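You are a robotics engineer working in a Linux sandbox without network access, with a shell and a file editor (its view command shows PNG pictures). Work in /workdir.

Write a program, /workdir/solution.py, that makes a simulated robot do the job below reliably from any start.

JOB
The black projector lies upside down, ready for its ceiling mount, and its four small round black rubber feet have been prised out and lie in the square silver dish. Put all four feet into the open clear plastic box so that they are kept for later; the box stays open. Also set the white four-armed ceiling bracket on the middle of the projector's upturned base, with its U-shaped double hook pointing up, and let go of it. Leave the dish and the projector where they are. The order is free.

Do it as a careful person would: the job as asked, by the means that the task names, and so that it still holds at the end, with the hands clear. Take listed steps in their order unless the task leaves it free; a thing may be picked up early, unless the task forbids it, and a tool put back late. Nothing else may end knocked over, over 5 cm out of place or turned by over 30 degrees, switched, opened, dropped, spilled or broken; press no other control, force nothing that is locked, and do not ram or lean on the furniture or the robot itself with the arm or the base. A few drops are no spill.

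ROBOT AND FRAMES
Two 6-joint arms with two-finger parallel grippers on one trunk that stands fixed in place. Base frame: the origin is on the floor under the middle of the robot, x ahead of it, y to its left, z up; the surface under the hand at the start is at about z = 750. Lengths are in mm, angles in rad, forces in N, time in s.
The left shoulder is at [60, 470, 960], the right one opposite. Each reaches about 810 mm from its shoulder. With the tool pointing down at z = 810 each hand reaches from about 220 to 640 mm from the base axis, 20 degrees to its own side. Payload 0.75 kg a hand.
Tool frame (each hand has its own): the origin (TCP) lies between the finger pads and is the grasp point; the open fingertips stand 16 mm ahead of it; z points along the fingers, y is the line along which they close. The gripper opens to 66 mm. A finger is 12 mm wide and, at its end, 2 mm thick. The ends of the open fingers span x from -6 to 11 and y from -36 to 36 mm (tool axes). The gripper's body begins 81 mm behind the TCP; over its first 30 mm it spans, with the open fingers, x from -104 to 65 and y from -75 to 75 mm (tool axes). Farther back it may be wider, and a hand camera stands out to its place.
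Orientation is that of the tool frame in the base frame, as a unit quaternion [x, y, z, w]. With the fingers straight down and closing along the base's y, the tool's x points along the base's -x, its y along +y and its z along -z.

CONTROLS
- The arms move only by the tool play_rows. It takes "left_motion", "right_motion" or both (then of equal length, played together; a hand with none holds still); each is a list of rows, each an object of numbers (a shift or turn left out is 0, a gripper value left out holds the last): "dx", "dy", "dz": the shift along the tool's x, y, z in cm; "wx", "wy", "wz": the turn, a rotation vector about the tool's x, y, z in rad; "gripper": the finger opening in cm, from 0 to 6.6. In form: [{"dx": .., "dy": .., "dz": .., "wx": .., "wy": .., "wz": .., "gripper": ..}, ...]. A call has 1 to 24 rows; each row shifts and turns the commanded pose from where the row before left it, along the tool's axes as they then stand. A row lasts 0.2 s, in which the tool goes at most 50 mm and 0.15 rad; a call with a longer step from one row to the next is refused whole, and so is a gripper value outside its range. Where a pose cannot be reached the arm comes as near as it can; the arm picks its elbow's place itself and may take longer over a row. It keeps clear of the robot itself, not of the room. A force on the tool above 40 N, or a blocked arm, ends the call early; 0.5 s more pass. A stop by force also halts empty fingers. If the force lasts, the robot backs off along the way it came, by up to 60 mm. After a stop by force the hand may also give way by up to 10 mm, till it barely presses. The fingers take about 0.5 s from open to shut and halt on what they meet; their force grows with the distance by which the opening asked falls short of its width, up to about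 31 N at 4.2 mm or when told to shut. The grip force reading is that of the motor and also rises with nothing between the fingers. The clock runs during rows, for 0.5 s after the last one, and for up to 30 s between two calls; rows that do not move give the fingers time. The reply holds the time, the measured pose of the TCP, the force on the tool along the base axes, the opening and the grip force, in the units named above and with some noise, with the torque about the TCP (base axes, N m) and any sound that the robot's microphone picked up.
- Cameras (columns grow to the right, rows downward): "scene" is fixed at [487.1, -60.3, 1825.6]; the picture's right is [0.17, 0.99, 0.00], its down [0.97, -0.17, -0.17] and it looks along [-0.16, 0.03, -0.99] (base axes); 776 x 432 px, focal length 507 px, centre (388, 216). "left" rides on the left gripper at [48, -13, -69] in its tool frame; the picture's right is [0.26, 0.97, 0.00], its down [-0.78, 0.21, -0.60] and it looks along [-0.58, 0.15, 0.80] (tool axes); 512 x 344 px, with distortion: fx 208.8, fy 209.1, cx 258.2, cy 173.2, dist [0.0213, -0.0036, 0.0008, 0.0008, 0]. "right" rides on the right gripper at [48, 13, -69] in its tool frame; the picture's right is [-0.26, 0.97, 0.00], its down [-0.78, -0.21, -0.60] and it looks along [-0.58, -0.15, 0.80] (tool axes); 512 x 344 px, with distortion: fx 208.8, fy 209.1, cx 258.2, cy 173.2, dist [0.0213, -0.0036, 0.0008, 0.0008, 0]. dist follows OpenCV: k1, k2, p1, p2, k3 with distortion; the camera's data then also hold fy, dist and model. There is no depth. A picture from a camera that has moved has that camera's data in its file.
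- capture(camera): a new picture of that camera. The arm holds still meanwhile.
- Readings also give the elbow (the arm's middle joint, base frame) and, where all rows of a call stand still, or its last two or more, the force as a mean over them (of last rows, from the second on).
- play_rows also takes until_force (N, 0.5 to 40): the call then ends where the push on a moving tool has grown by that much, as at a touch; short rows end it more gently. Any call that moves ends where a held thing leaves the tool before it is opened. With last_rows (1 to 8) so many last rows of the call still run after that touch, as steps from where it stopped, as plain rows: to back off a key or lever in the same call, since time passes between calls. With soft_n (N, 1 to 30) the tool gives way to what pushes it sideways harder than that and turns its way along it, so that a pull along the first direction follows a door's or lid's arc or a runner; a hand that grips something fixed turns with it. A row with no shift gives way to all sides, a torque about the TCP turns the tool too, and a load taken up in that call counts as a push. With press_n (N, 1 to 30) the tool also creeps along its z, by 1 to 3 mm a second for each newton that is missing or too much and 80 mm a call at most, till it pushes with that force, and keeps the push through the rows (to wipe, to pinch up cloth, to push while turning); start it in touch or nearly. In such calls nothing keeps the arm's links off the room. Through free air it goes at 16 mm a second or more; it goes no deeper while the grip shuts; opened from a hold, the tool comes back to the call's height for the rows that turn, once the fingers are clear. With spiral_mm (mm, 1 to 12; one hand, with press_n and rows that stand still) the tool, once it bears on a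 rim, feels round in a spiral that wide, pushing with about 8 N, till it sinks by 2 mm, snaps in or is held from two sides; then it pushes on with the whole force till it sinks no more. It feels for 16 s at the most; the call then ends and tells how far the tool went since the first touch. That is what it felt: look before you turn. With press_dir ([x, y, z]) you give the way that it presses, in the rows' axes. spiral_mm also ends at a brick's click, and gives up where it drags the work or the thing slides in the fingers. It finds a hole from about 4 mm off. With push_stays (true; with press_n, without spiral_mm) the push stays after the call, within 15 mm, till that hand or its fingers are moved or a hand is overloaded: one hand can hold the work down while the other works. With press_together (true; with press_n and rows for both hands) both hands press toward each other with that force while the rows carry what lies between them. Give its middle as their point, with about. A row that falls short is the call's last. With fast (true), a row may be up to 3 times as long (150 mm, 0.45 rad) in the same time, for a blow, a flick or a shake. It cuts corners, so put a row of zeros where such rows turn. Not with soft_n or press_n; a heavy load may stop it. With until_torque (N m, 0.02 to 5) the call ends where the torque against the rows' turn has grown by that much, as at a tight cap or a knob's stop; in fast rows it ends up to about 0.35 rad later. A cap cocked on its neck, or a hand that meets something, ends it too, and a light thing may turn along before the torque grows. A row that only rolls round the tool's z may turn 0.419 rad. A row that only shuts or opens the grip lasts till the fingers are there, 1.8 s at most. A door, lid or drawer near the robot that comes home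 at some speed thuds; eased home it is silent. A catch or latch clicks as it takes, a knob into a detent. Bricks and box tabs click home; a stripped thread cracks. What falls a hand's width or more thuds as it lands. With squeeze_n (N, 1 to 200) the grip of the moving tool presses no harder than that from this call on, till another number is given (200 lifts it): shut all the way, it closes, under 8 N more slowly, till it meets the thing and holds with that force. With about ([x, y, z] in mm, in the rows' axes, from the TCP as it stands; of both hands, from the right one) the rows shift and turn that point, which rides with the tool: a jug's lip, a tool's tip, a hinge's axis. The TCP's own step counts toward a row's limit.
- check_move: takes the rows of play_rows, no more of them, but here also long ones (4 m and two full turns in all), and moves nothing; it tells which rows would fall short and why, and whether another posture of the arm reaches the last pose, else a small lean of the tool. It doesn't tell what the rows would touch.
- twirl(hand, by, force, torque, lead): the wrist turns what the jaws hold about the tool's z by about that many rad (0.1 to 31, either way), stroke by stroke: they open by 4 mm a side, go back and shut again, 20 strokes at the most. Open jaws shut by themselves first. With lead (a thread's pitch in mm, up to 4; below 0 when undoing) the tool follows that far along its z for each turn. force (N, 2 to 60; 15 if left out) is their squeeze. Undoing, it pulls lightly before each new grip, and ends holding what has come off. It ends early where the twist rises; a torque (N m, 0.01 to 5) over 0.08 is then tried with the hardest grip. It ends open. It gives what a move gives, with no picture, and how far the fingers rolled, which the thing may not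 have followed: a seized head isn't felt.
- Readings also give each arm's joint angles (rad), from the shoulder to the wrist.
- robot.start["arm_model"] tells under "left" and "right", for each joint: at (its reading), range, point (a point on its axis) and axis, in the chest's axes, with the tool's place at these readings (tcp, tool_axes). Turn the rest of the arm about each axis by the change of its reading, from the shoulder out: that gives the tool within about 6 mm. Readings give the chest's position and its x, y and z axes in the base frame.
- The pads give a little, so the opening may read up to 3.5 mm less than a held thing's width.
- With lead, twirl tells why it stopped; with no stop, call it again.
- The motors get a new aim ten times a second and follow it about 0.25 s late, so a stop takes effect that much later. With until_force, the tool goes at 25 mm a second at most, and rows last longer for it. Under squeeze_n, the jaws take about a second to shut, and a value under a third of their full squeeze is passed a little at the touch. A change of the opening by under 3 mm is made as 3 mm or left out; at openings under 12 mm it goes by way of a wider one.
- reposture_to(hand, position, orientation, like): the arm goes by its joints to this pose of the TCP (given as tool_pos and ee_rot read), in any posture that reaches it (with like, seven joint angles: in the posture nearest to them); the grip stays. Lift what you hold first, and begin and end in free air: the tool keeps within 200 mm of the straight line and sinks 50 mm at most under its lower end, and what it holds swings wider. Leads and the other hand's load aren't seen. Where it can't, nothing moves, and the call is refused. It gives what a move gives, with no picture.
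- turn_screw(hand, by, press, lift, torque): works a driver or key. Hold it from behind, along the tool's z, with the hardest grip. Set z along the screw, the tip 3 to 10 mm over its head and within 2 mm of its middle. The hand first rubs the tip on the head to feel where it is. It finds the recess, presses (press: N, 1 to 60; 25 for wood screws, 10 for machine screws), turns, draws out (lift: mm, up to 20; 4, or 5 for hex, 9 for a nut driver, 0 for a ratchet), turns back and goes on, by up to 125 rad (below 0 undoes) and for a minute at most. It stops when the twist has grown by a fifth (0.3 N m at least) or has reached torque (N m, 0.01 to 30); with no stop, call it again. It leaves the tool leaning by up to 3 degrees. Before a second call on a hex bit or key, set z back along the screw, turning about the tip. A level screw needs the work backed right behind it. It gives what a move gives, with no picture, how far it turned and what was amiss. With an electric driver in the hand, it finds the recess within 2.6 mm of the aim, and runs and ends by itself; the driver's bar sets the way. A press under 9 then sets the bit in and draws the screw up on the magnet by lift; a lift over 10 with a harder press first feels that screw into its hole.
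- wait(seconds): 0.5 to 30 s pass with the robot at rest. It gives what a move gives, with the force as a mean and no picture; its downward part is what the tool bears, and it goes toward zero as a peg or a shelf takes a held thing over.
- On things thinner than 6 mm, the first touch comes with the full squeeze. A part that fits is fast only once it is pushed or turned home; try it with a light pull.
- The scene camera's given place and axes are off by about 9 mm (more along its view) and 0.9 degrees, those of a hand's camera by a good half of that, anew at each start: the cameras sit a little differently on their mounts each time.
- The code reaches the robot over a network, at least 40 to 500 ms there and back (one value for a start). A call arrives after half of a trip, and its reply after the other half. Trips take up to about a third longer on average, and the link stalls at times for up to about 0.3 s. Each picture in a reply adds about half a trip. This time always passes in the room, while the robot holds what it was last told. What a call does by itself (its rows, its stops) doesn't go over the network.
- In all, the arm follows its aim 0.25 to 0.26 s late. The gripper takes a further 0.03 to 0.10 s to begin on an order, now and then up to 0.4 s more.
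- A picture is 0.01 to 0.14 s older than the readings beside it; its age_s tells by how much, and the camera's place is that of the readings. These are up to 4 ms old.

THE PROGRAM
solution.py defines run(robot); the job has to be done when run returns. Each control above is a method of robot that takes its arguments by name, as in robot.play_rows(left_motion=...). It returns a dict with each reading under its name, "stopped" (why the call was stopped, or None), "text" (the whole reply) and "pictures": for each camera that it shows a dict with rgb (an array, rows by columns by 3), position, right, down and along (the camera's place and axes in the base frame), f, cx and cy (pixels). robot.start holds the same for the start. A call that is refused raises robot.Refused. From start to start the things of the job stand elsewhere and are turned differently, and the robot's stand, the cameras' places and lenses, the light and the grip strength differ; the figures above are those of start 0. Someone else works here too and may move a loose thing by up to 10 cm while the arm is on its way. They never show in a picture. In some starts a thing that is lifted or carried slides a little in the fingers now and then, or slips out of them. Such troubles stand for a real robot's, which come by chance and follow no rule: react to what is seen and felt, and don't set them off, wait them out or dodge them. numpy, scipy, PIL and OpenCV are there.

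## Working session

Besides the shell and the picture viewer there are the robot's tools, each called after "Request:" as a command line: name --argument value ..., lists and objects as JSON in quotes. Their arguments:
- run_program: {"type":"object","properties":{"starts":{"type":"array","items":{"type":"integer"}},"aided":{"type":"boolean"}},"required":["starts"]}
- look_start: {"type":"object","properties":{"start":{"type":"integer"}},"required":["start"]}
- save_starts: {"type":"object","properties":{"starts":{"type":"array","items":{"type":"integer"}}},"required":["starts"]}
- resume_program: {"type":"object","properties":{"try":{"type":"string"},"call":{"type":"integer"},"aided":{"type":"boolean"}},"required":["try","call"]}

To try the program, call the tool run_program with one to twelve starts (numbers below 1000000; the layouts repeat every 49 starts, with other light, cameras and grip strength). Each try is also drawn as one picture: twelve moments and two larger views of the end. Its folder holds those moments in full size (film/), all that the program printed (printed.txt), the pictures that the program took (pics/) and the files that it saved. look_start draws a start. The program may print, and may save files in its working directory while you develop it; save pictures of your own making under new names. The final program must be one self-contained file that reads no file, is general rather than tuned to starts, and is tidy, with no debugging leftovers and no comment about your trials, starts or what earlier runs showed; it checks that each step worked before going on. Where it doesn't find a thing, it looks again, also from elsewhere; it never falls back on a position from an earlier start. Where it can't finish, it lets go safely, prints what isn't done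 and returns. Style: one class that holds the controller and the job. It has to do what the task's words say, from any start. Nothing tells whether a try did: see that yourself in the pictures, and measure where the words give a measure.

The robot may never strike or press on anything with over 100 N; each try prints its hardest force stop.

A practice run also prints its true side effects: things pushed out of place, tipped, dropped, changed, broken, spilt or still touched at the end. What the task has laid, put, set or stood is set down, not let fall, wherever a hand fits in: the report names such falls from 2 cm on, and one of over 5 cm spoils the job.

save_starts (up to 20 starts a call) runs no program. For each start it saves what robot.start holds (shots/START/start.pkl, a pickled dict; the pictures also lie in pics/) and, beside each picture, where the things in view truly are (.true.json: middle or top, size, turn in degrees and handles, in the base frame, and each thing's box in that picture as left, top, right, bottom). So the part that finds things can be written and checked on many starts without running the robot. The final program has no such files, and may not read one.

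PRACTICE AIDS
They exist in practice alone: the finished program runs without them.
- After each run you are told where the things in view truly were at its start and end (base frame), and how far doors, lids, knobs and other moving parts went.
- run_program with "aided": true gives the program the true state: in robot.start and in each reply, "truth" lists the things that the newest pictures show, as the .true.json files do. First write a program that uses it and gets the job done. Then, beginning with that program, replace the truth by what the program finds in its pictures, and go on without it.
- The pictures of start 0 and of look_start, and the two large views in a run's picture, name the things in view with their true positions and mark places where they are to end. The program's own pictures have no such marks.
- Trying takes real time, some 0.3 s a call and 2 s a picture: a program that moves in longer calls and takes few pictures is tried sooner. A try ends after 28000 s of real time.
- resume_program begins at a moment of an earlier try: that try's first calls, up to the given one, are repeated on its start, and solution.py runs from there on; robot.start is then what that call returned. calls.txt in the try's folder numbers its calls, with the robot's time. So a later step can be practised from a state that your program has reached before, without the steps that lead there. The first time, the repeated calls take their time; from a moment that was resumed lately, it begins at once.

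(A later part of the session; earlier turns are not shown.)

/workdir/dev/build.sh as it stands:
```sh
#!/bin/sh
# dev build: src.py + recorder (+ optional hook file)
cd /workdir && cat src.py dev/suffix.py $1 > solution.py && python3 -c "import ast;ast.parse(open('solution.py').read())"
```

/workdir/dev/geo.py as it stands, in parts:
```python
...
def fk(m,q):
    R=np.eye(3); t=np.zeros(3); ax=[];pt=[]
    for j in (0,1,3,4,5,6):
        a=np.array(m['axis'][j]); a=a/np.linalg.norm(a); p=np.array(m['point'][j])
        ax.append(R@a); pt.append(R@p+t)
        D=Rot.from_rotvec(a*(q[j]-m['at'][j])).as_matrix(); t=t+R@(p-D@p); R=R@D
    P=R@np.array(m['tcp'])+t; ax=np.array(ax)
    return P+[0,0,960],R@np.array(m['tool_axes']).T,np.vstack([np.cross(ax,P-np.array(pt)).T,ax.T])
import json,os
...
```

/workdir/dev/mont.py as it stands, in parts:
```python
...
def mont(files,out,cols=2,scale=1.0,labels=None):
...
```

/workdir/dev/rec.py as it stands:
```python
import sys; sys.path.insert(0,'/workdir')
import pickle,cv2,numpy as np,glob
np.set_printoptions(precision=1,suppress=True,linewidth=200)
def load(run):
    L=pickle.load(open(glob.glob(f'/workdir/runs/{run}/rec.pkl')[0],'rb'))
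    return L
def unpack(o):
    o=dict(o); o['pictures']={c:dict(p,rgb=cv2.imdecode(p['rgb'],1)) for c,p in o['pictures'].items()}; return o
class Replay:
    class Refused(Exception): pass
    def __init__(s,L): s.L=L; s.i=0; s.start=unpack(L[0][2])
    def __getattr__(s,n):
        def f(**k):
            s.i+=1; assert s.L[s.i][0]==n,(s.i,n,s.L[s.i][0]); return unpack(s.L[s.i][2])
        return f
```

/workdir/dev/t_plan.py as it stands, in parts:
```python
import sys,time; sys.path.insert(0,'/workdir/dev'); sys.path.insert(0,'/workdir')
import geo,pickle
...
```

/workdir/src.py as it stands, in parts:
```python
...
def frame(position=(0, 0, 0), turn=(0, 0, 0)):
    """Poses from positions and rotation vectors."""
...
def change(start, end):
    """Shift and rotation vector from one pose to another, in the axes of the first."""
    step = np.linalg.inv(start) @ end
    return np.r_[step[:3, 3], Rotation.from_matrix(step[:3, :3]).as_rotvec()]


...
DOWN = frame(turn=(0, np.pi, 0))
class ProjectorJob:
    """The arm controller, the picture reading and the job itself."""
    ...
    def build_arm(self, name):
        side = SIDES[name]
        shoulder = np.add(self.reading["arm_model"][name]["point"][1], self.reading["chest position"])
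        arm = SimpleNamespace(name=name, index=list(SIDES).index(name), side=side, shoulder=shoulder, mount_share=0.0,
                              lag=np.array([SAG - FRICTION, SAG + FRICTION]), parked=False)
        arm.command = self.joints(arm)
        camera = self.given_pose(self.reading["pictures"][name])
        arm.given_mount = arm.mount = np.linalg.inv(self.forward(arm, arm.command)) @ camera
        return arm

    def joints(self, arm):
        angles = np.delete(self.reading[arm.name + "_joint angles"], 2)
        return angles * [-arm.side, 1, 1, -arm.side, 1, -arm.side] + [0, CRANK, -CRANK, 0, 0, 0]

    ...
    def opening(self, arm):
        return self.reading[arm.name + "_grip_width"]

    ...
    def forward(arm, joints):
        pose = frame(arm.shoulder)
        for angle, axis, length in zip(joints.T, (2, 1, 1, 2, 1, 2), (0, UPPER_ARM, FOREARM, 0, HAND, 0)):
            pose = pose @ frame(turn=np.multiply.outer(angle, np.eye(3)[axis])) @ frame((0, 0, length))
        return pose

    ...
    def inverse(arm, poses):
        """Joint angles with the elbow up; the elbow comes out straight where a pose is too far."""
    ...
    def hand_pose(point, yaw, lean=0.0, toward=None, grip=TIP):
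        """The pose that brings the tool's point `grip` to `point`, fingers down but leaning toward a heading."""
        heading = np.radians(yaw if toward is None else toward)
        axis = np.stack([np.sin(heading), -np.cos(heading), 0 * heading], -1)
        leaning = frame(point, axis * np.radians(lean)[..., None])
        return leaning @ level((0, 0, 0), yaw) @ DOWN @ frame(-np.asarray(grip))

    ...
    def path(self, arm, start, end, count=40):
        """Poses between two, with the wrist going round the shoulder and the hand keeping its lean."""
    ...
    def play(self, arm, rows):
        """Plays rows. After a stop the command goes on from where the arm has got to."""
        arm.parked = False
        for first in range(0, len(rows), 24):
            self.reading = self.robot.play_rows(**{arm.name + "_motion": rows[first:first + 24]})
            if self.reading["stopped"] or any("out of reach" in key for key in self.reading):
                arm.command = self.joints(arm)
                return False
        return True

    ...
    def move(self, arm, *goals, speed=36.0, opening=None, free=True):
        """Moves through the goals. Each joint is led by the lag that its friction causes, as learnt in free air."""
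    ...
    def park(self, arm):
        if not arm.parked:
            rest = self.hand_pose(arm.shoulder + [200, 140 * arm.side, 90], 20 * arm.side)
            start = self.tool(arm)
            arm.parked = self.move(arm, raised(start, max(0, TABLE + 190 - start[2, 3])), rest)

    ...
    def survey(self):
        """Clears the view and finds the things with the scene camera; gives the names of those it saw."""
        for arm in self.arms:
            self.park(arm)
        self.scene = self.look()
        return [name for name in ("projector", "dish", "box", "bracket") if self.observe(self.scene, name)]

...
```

View /tmp/m.png

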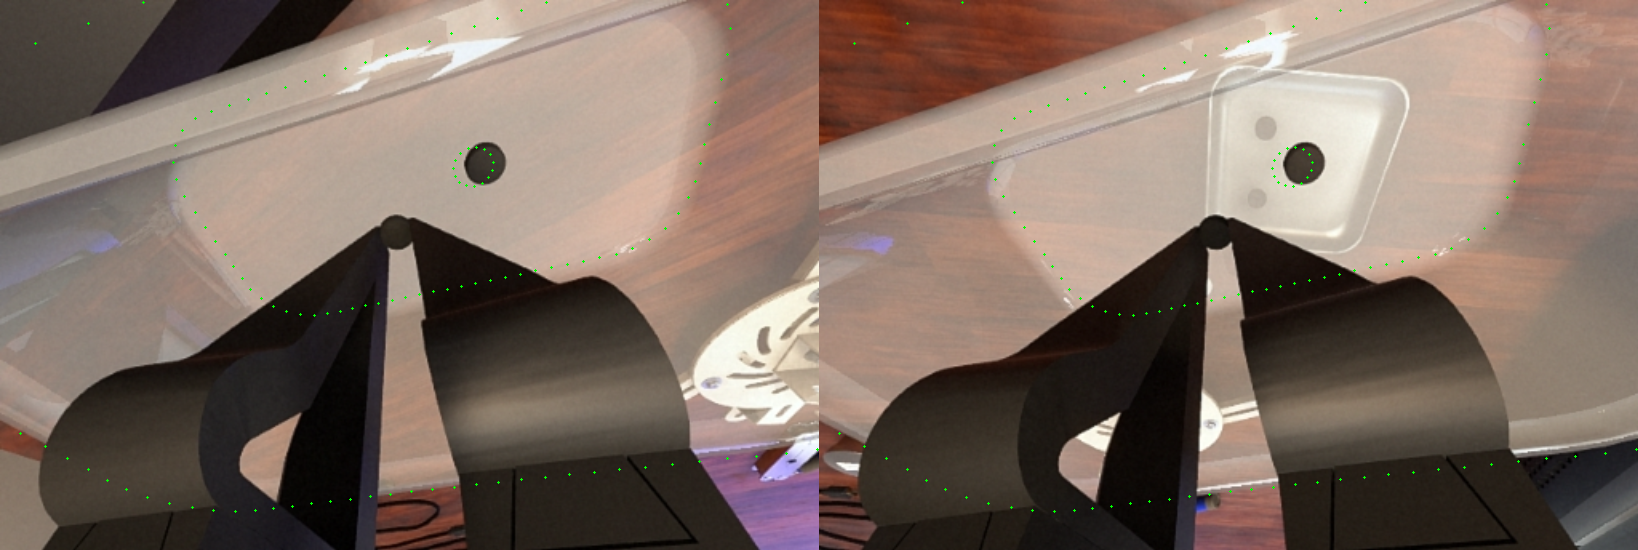

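```bash
cd /workdir && cat > dev/t_fric.py <<'E'
import sys,re; sys.path.insert(0,'/workdir/dev')
from rec import *; from mont import mont
from src import *
D=[]
for run in sys.argv[1:]:
    L=load(run); R=Replay(L); J=ProjectorJob(R)
    for a in J.arms:
        m=L[0][2]['arm_model'][a.name]; J.reading=L[0][2]
        C=frame(np.add(m['tcp'],[0,0,960])); C[:3,:3]=Rotation.from_matrix(np.array(m['tool_axes']).T).as_matrix()
        pts=np.array(m['point']); 
        if run==sys.argv[1]: print(a.name,a.shoulder,np.linalg.norm(pts[3]-pts[1]).round(2),np.linalg.norm(pts[5]-pts[3]).round(2),np.linalg.norm(m['tcp']-pts[5]).round(2),change(C,J.forward(a,a.command))*[1,1,1,1e3,1e3,1e3],C[:3,3],change(frame(C[:3,3])@DOWN,C)*1e3)
        q0=J.joints(a)
        for i,(f,k,o) in enumerate(L):
            if f!='play_rows': continue
            J.reading=o; rows=k.get(a.name+'_motion')
            if not rows: continue
            pre=None
            for r in rows:
                C=C@frame([10*r.get(x,0) for x in('dx','dy','dz')],[r.get(x,0) for x in('wx','wy','wz')])
                if r=={'dx':0.}: pre=C
            q=J.joints(a)
            if any('reach' in x for x in o): break
            if o['stopped']: C=J.forward(a,q)
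            elif pre is not None and len(rows)>2:
                g=o[a.name+'_grip_width']; D.append((a.index,q,q-q0,J.inverse(a,pre)-q,30<g<46,J.forward(a,q)[:3,3]-a.shoulder,J.inverse(a,C)-q))
            q0=q
pickle.dump(D,open('/tmp/fric.pkl','wb'))
ims=[]
for j in range(6):
    im=np.full((400,600,3),255,np.uint8)
    for y in range(-60,61,10): cv2.line(im,(0,200-3*y),(600,200-3*y),(150,)*3 if y==0 else (225,)*3,1); cv2.putText(im,str(y),(0,203-3*y),0,.35,(0,0,0))
    for h,q,dq,lag,ld,p,_ in D:
        if p[2]<-183: continue
        cv2.circle(im,(int(np.hypot(*p[:2])*1.1-180),int(200-3000*lag[j])),5 if ld else 2,(0,0,255) if dq[j]>.01 else (255,0,0) if dq[j]<-.01 else (0,160,0),1 if h else -1)
    ims.append(im)
mont(ims,'/tmp/m.png',3,1,list(range(6)))
E
python3 dev/t_fric.py 008_start1 008_start9 009_start9
```

```text
right [  60.  -469.8  959.9] 305.83 300.04 199.71 [ 0.3  0.5 -0.5 -0.7 -0.3 -1.4] [ 353.6 -223.2 1018. ] [ 0.   0.   0.   6.8  7.5 -2.6]
left [ 60.  470.2 959.9] 305.88 299.99 199.83 [-0.1 -0.  -0.4  1.6 -1.   2.1] [ 287.3   40.6 1056.7] [  0.    0.    0.  -14.3   7.8   1.9]
```

View /tmp/m.png

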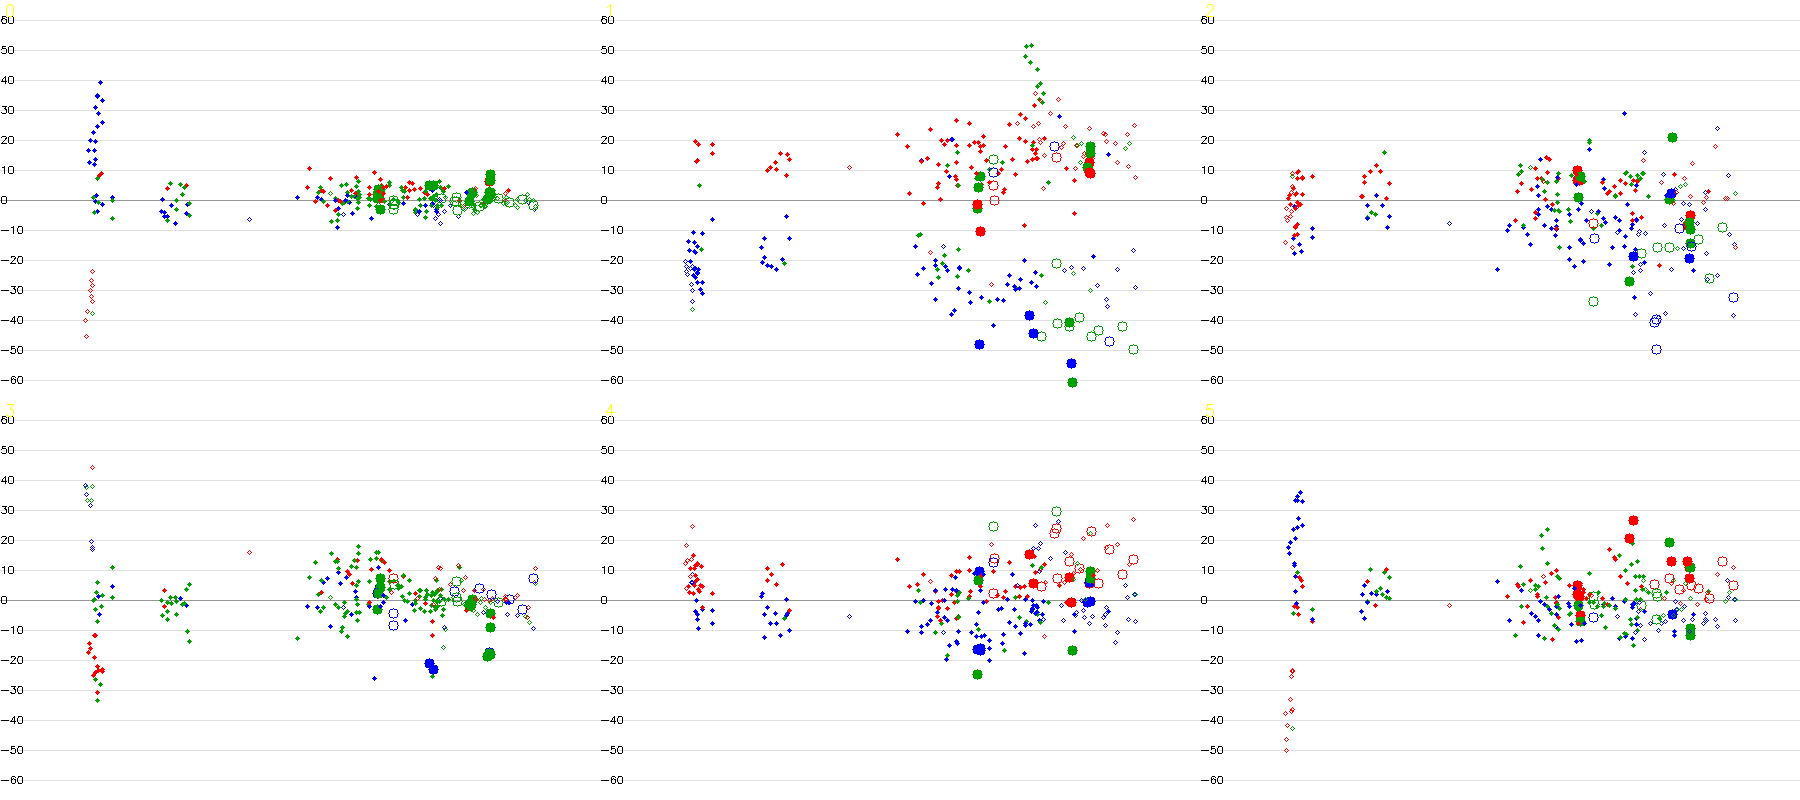

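```bash
cd /workdir && cat > /tmp/hook.py <<'E'
def _hook(job):
    def go():
        job.survey(); rng=np.random.default_rng(0)
        for a in job.arms:
            P=job.forward(a,a.command)
            job.reading=job.robot.reposture_to(hand=a.name,position=P[:3,3].tolist(),orientation=Rotation.from_matrix(P[:3,:3]).as_quat().tolist(),like=list(job.reading[a.name+'_joint angles']))
            if a.index==0: print(job.reading['text'][:150])
            for r in(280,400,500,560):
                az=-a.side*rng.uniform(10,55); p=a.shoulder+[r*np.cos(np.radians(az)),r*np.sin(np.radians(az)),-60]
                G=job.hand_pose(p,az+rng.uniform(-40,40),10)
                job.move(a,G,free=False)
                for k in range(7):
                    job.move(a,frame(rng.uniform(-12,12,3))@G@frame(turn=rng.uniform(-.05,.05,3)),speed=15.,free=False)
            job.park(a)
    job.run=go
E
dev/build.sh /tmp/hook.py
python3 - <<'E'
s=open('/workdir/dev/t_fric.py').read()
s=s.replace("            if f!='play_rows': continue","""            if f=='reposture_to' and k['hand']==a.name:
                C=frame(k['position']); C[:3,:3]=Rotation.from_quat(k['orientation']).as_matrix(); J.reading=o; q0=J.joints(a)
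            if f!='play_rows': continue""")
open('/workdir/dev/t_fric.py','w').write(s)
E
```

```text
(no output)
```

Request:
run_program --starts '[1,4]' --aided true

```text
start 1: the program ran to its end; ended at 144 s after 72 calls; force stops 0; side effects: none; picture: runs/010_start1/film.png
truly, at the start (base frame, mm): rubber foot middle [312.0, -32.0, 756.0], turned -90.0 degrees; food box middle [325.0, -286.0, 780.0], turned 138.0 degrees; rubber foot middle [312.0, -68.0, 756.0], turned -90.0 degrees; rubber foot middle [348.0, -32.0, 756.0], turned -90.0 degrees; rubber foot middle [348.0, -68.0, 756.0], turned -90.0 degrees; ceiling bracket middle [560.0, -150.0, 775.0], turned -90.0 degrees; projector middle [414.0, 295.0, 810.0], turned -9.0 degrees; screw dish middle [330.0, -50.0, 756.0], turned -90.0 degrees; tilt foot middle [414.0, 198.0, 857.0], turned -9.0 degrees; first bracket arm middle [481.0, -135.0, 767.0], slid to 0.0 (shut -46.0, open 24.0); first arm pivot middle [502.0, -147.0, 774.0], turned to 0.0 degrees (shut -60.0, open 40.0); lens cap middle [469.0, 128.0, 822.0], turned -9.0 degrees; bracket yoke middle [560.0, -150.0, 792.0], turned to 0.0 degrees (shut 0.0, open 360.0); focus ring middle [470.0, 138.0, 822.0], turned to 20.0 degrees (shut 0.0, open 120.0); fourth arm pivot middle [563.0, -211.0, 774.0], turned to -0.0 degrees (shut -60.0, open 40.0); fourth bracket arm middle [576.0, -233.0, 767.0], slid to 0.0 (shut -48.0, open 22.0)
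truly, at the end (base frame, mm): rubber foot middle [312.0, -32.0, 756.0], turned -90.0 degrees; food box middle [325.0, -286.0, 780.0], turned 138.0 degrees; rubber foot middle [312.0, -68.0, 756.0], turned -90.0 degrees; rubber foot middle [348.0, -32.0, 756.0], turned -90.0 degrees; rubber foot middle [348.0, -68.0, 756.0], turned -90.0 degrees; ceiling bracket middle [560.0, -150.0, 775.0], turned -90.0 degrees; projector middle [414.0, 295.0, 810.0], turned -9.0 degrees; screw dish middle [330.0, -50.0, 756.0], turned -90.0 degrees; lid middle [380.0, -600.0, 763.0], turned -90.0 degrees; dust filter middle [278.0, 347.0, 817.0], turned -9.0 degrees
truly, parts that move: first bracket arm slides from -46 (shut) to 24 (open) mm: 0 at the start, 0 to 0 on the way, 0 at the end; first arm pivot turns from -60 (shut) to 40 (open) degrees: 0 at the start, 0 to 0 on the way, 0 at the end; bracket yoke turns from 0 (shut) to 360 (open) degrees: 0 at the start, 0 to 0 on the way, 0 at the end; focus ring turns from 0 (shut) to 120 (open) degrees: 20 at the start, 20 to 20 on the way, 20 at the end; fourth arm pivot turns from -60 (shut) to 40 (open) degrees: -0 at the start, -0 to -0 on the way, -0 at the end; fourth bracket arm slides from -48 (shut) to 22 (open) mm: 0 at the start, 0 to 0 on the way, 0 at the end; second bracket arm slides from -48 (shut) to 22 (open) mm: -0 at the start, -0 to -0 on the way, -0 at the end; second arm pivot turns from -60 (shut) to 40 (open) degrees: 0 at the start, 0 to 0 on the way, 0 at the end
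t: 12.4
left_tool_pos: [260.9, 614.0, 1065.8]
left_ee_rot: [-0.175, 0.985, -0.012, 0.005]
left_ft_force: [0.6, 1.7, 2.3]
left_wrist_torque: [-0.09, 0.
calls 73 cpu 3 feet 0

start 4: the program ran to its end; ended at 149 s after 72 calls; force stops 0; side effects: none; picture: runs/010_start4/film.png
truly, at the start (base frame, mm): rubber foot middle [312.0, 18.0, 756.0], turned -90.0 degrees; food box middle [307.0, -223.0, 780.0], turned 163.0 degrees; rubber foot middle [312.0, -18.0, 756.0], turned -90.0 degrees; rubber foot middle [348.0, 18.0, 756.0], turned -90.0 degrees; rubber foot middle [348.0, -18.0, 756.0], turned -90.0 degrees; ceiling bracket middle [560.0, -100.0, 775.0], turned -90.0 degrees; projector middle [340.0, 236.0, 810.0], turned -90.0 degrees; screw dish middle [330.0, 0.0, 756.0], turned -90.0 degrees; tilt foot middle [244.0, 220.0, 857.0], turned -90.0 degrees; focus ring middle [195.0, 154.0, 822.0], turned to 20.0 degrees (shut 0.0, open 120.0); lens cap middle [185.0, 154.0, 822.0], turned -90.0 degrees; lid middle [380.0, -550.0, 763.0], turned -90.0 degrees; first bracket arm middle [481.0, -85.0, 767.0], slid to 0.0 (shut -46.0, open 24.0); dust filter middle [369.0, 379.0, 817.0], turned -90.0 degrees; video lead plug middle [620.0, -520.0, 755.0], turned 0.0 degrees; second bracket arm middle [544.0, -17.0, 767.0], slid to -0.0 (shut -48.0, open 22.0)
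truly, at the end (base frame, mm): rubber foot middle [312.0, 18.0, 756.0], turned -90.0 degrees; food box middle [307.0, -223.0, 780.0], turned 163.0 degrees; rubber foot middle [312.0, -18.0, 756.0], turned -90.0 degrees; rubber foot middle [348.0, 18.0, 756.0], turned -90.0 degrees; rubber foot middle [348.0, -18.0, 756.0], turned -90.0 degrees; ceiling bracket middle [560.0, -100.0, 775.0], turned -90.0 degrees; projector middle [340.0, 236.0, 810.0], turned -90.0 degrees; screw dish middle [330.0, 0.0, 756.0], turned -90.0 degrees; lid middle [380.0, -550.0, 763.0], turned -90.0 degrees; dust filter middle [369.0, 379.0, 817.0], turned -90.0 degrees; tilt foot middle [244.0, 220.0, 857.0], turned -90.0 degrees
truly, parts that move: focus ring turns from 0 (shut) to 120 (open) degrees: 20 at the start, 20 to 20 on the way, 20 at the end; first bracket arm slides from -46 (shut) to 24 (open) mm: 0 at the start, 0 to 0 on the way, 0 at the end; second bracket arm slides from -48 (shut) to 22 (open) mm: -0 at the start, -0 to -0 on the way, -0 at the end; bracket yoke turns from 0 (shut) to 360 (open) degrees: 0 at the start, 0 to 0 on the way, 0 at the end; fourth bracket arm slides from -48 (shut) to 22 (open) mm: 0 at the start, 0 to 0 on the way, 0 at the end; third bracket arm slides from -34 (shut) to 36 (open) mm: -0 at the start, -0 to -0 on the way, -0 at the end
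t: 11.2
left_tool_pos: [260.9, 609.9, 1064.3]
left_ee_rot: [-0.173, 0.985, -0.013, 0.005]
left_ft_force: [-2.6, -3.1, -2.3]
left_wrist_torque: [-0.26,
calls 73 cpu 3 feet 0
```

```bash
cd /workdir && python3 dev/t_fric.py 010_start1 010_start4
```

```text
right [  60.  -469.8  959.9] 305.83 300.04 199.71 [ 0.3  0.5 -0.5 -0.7 -0.3 -1.4] [ 353.6 -223.2 1018. ] [ 0.   0.   0.   6.8  7.5 -2.6]
left [ 60.  470.2 959.9] 305.88 299.99 199.83 [-0.1 -0.  -0.4  1.6 -1.   2.1] [ 287.3   40.6 1056.7] [  0.    0.    0.  -14.3   7.8   1.9]
```

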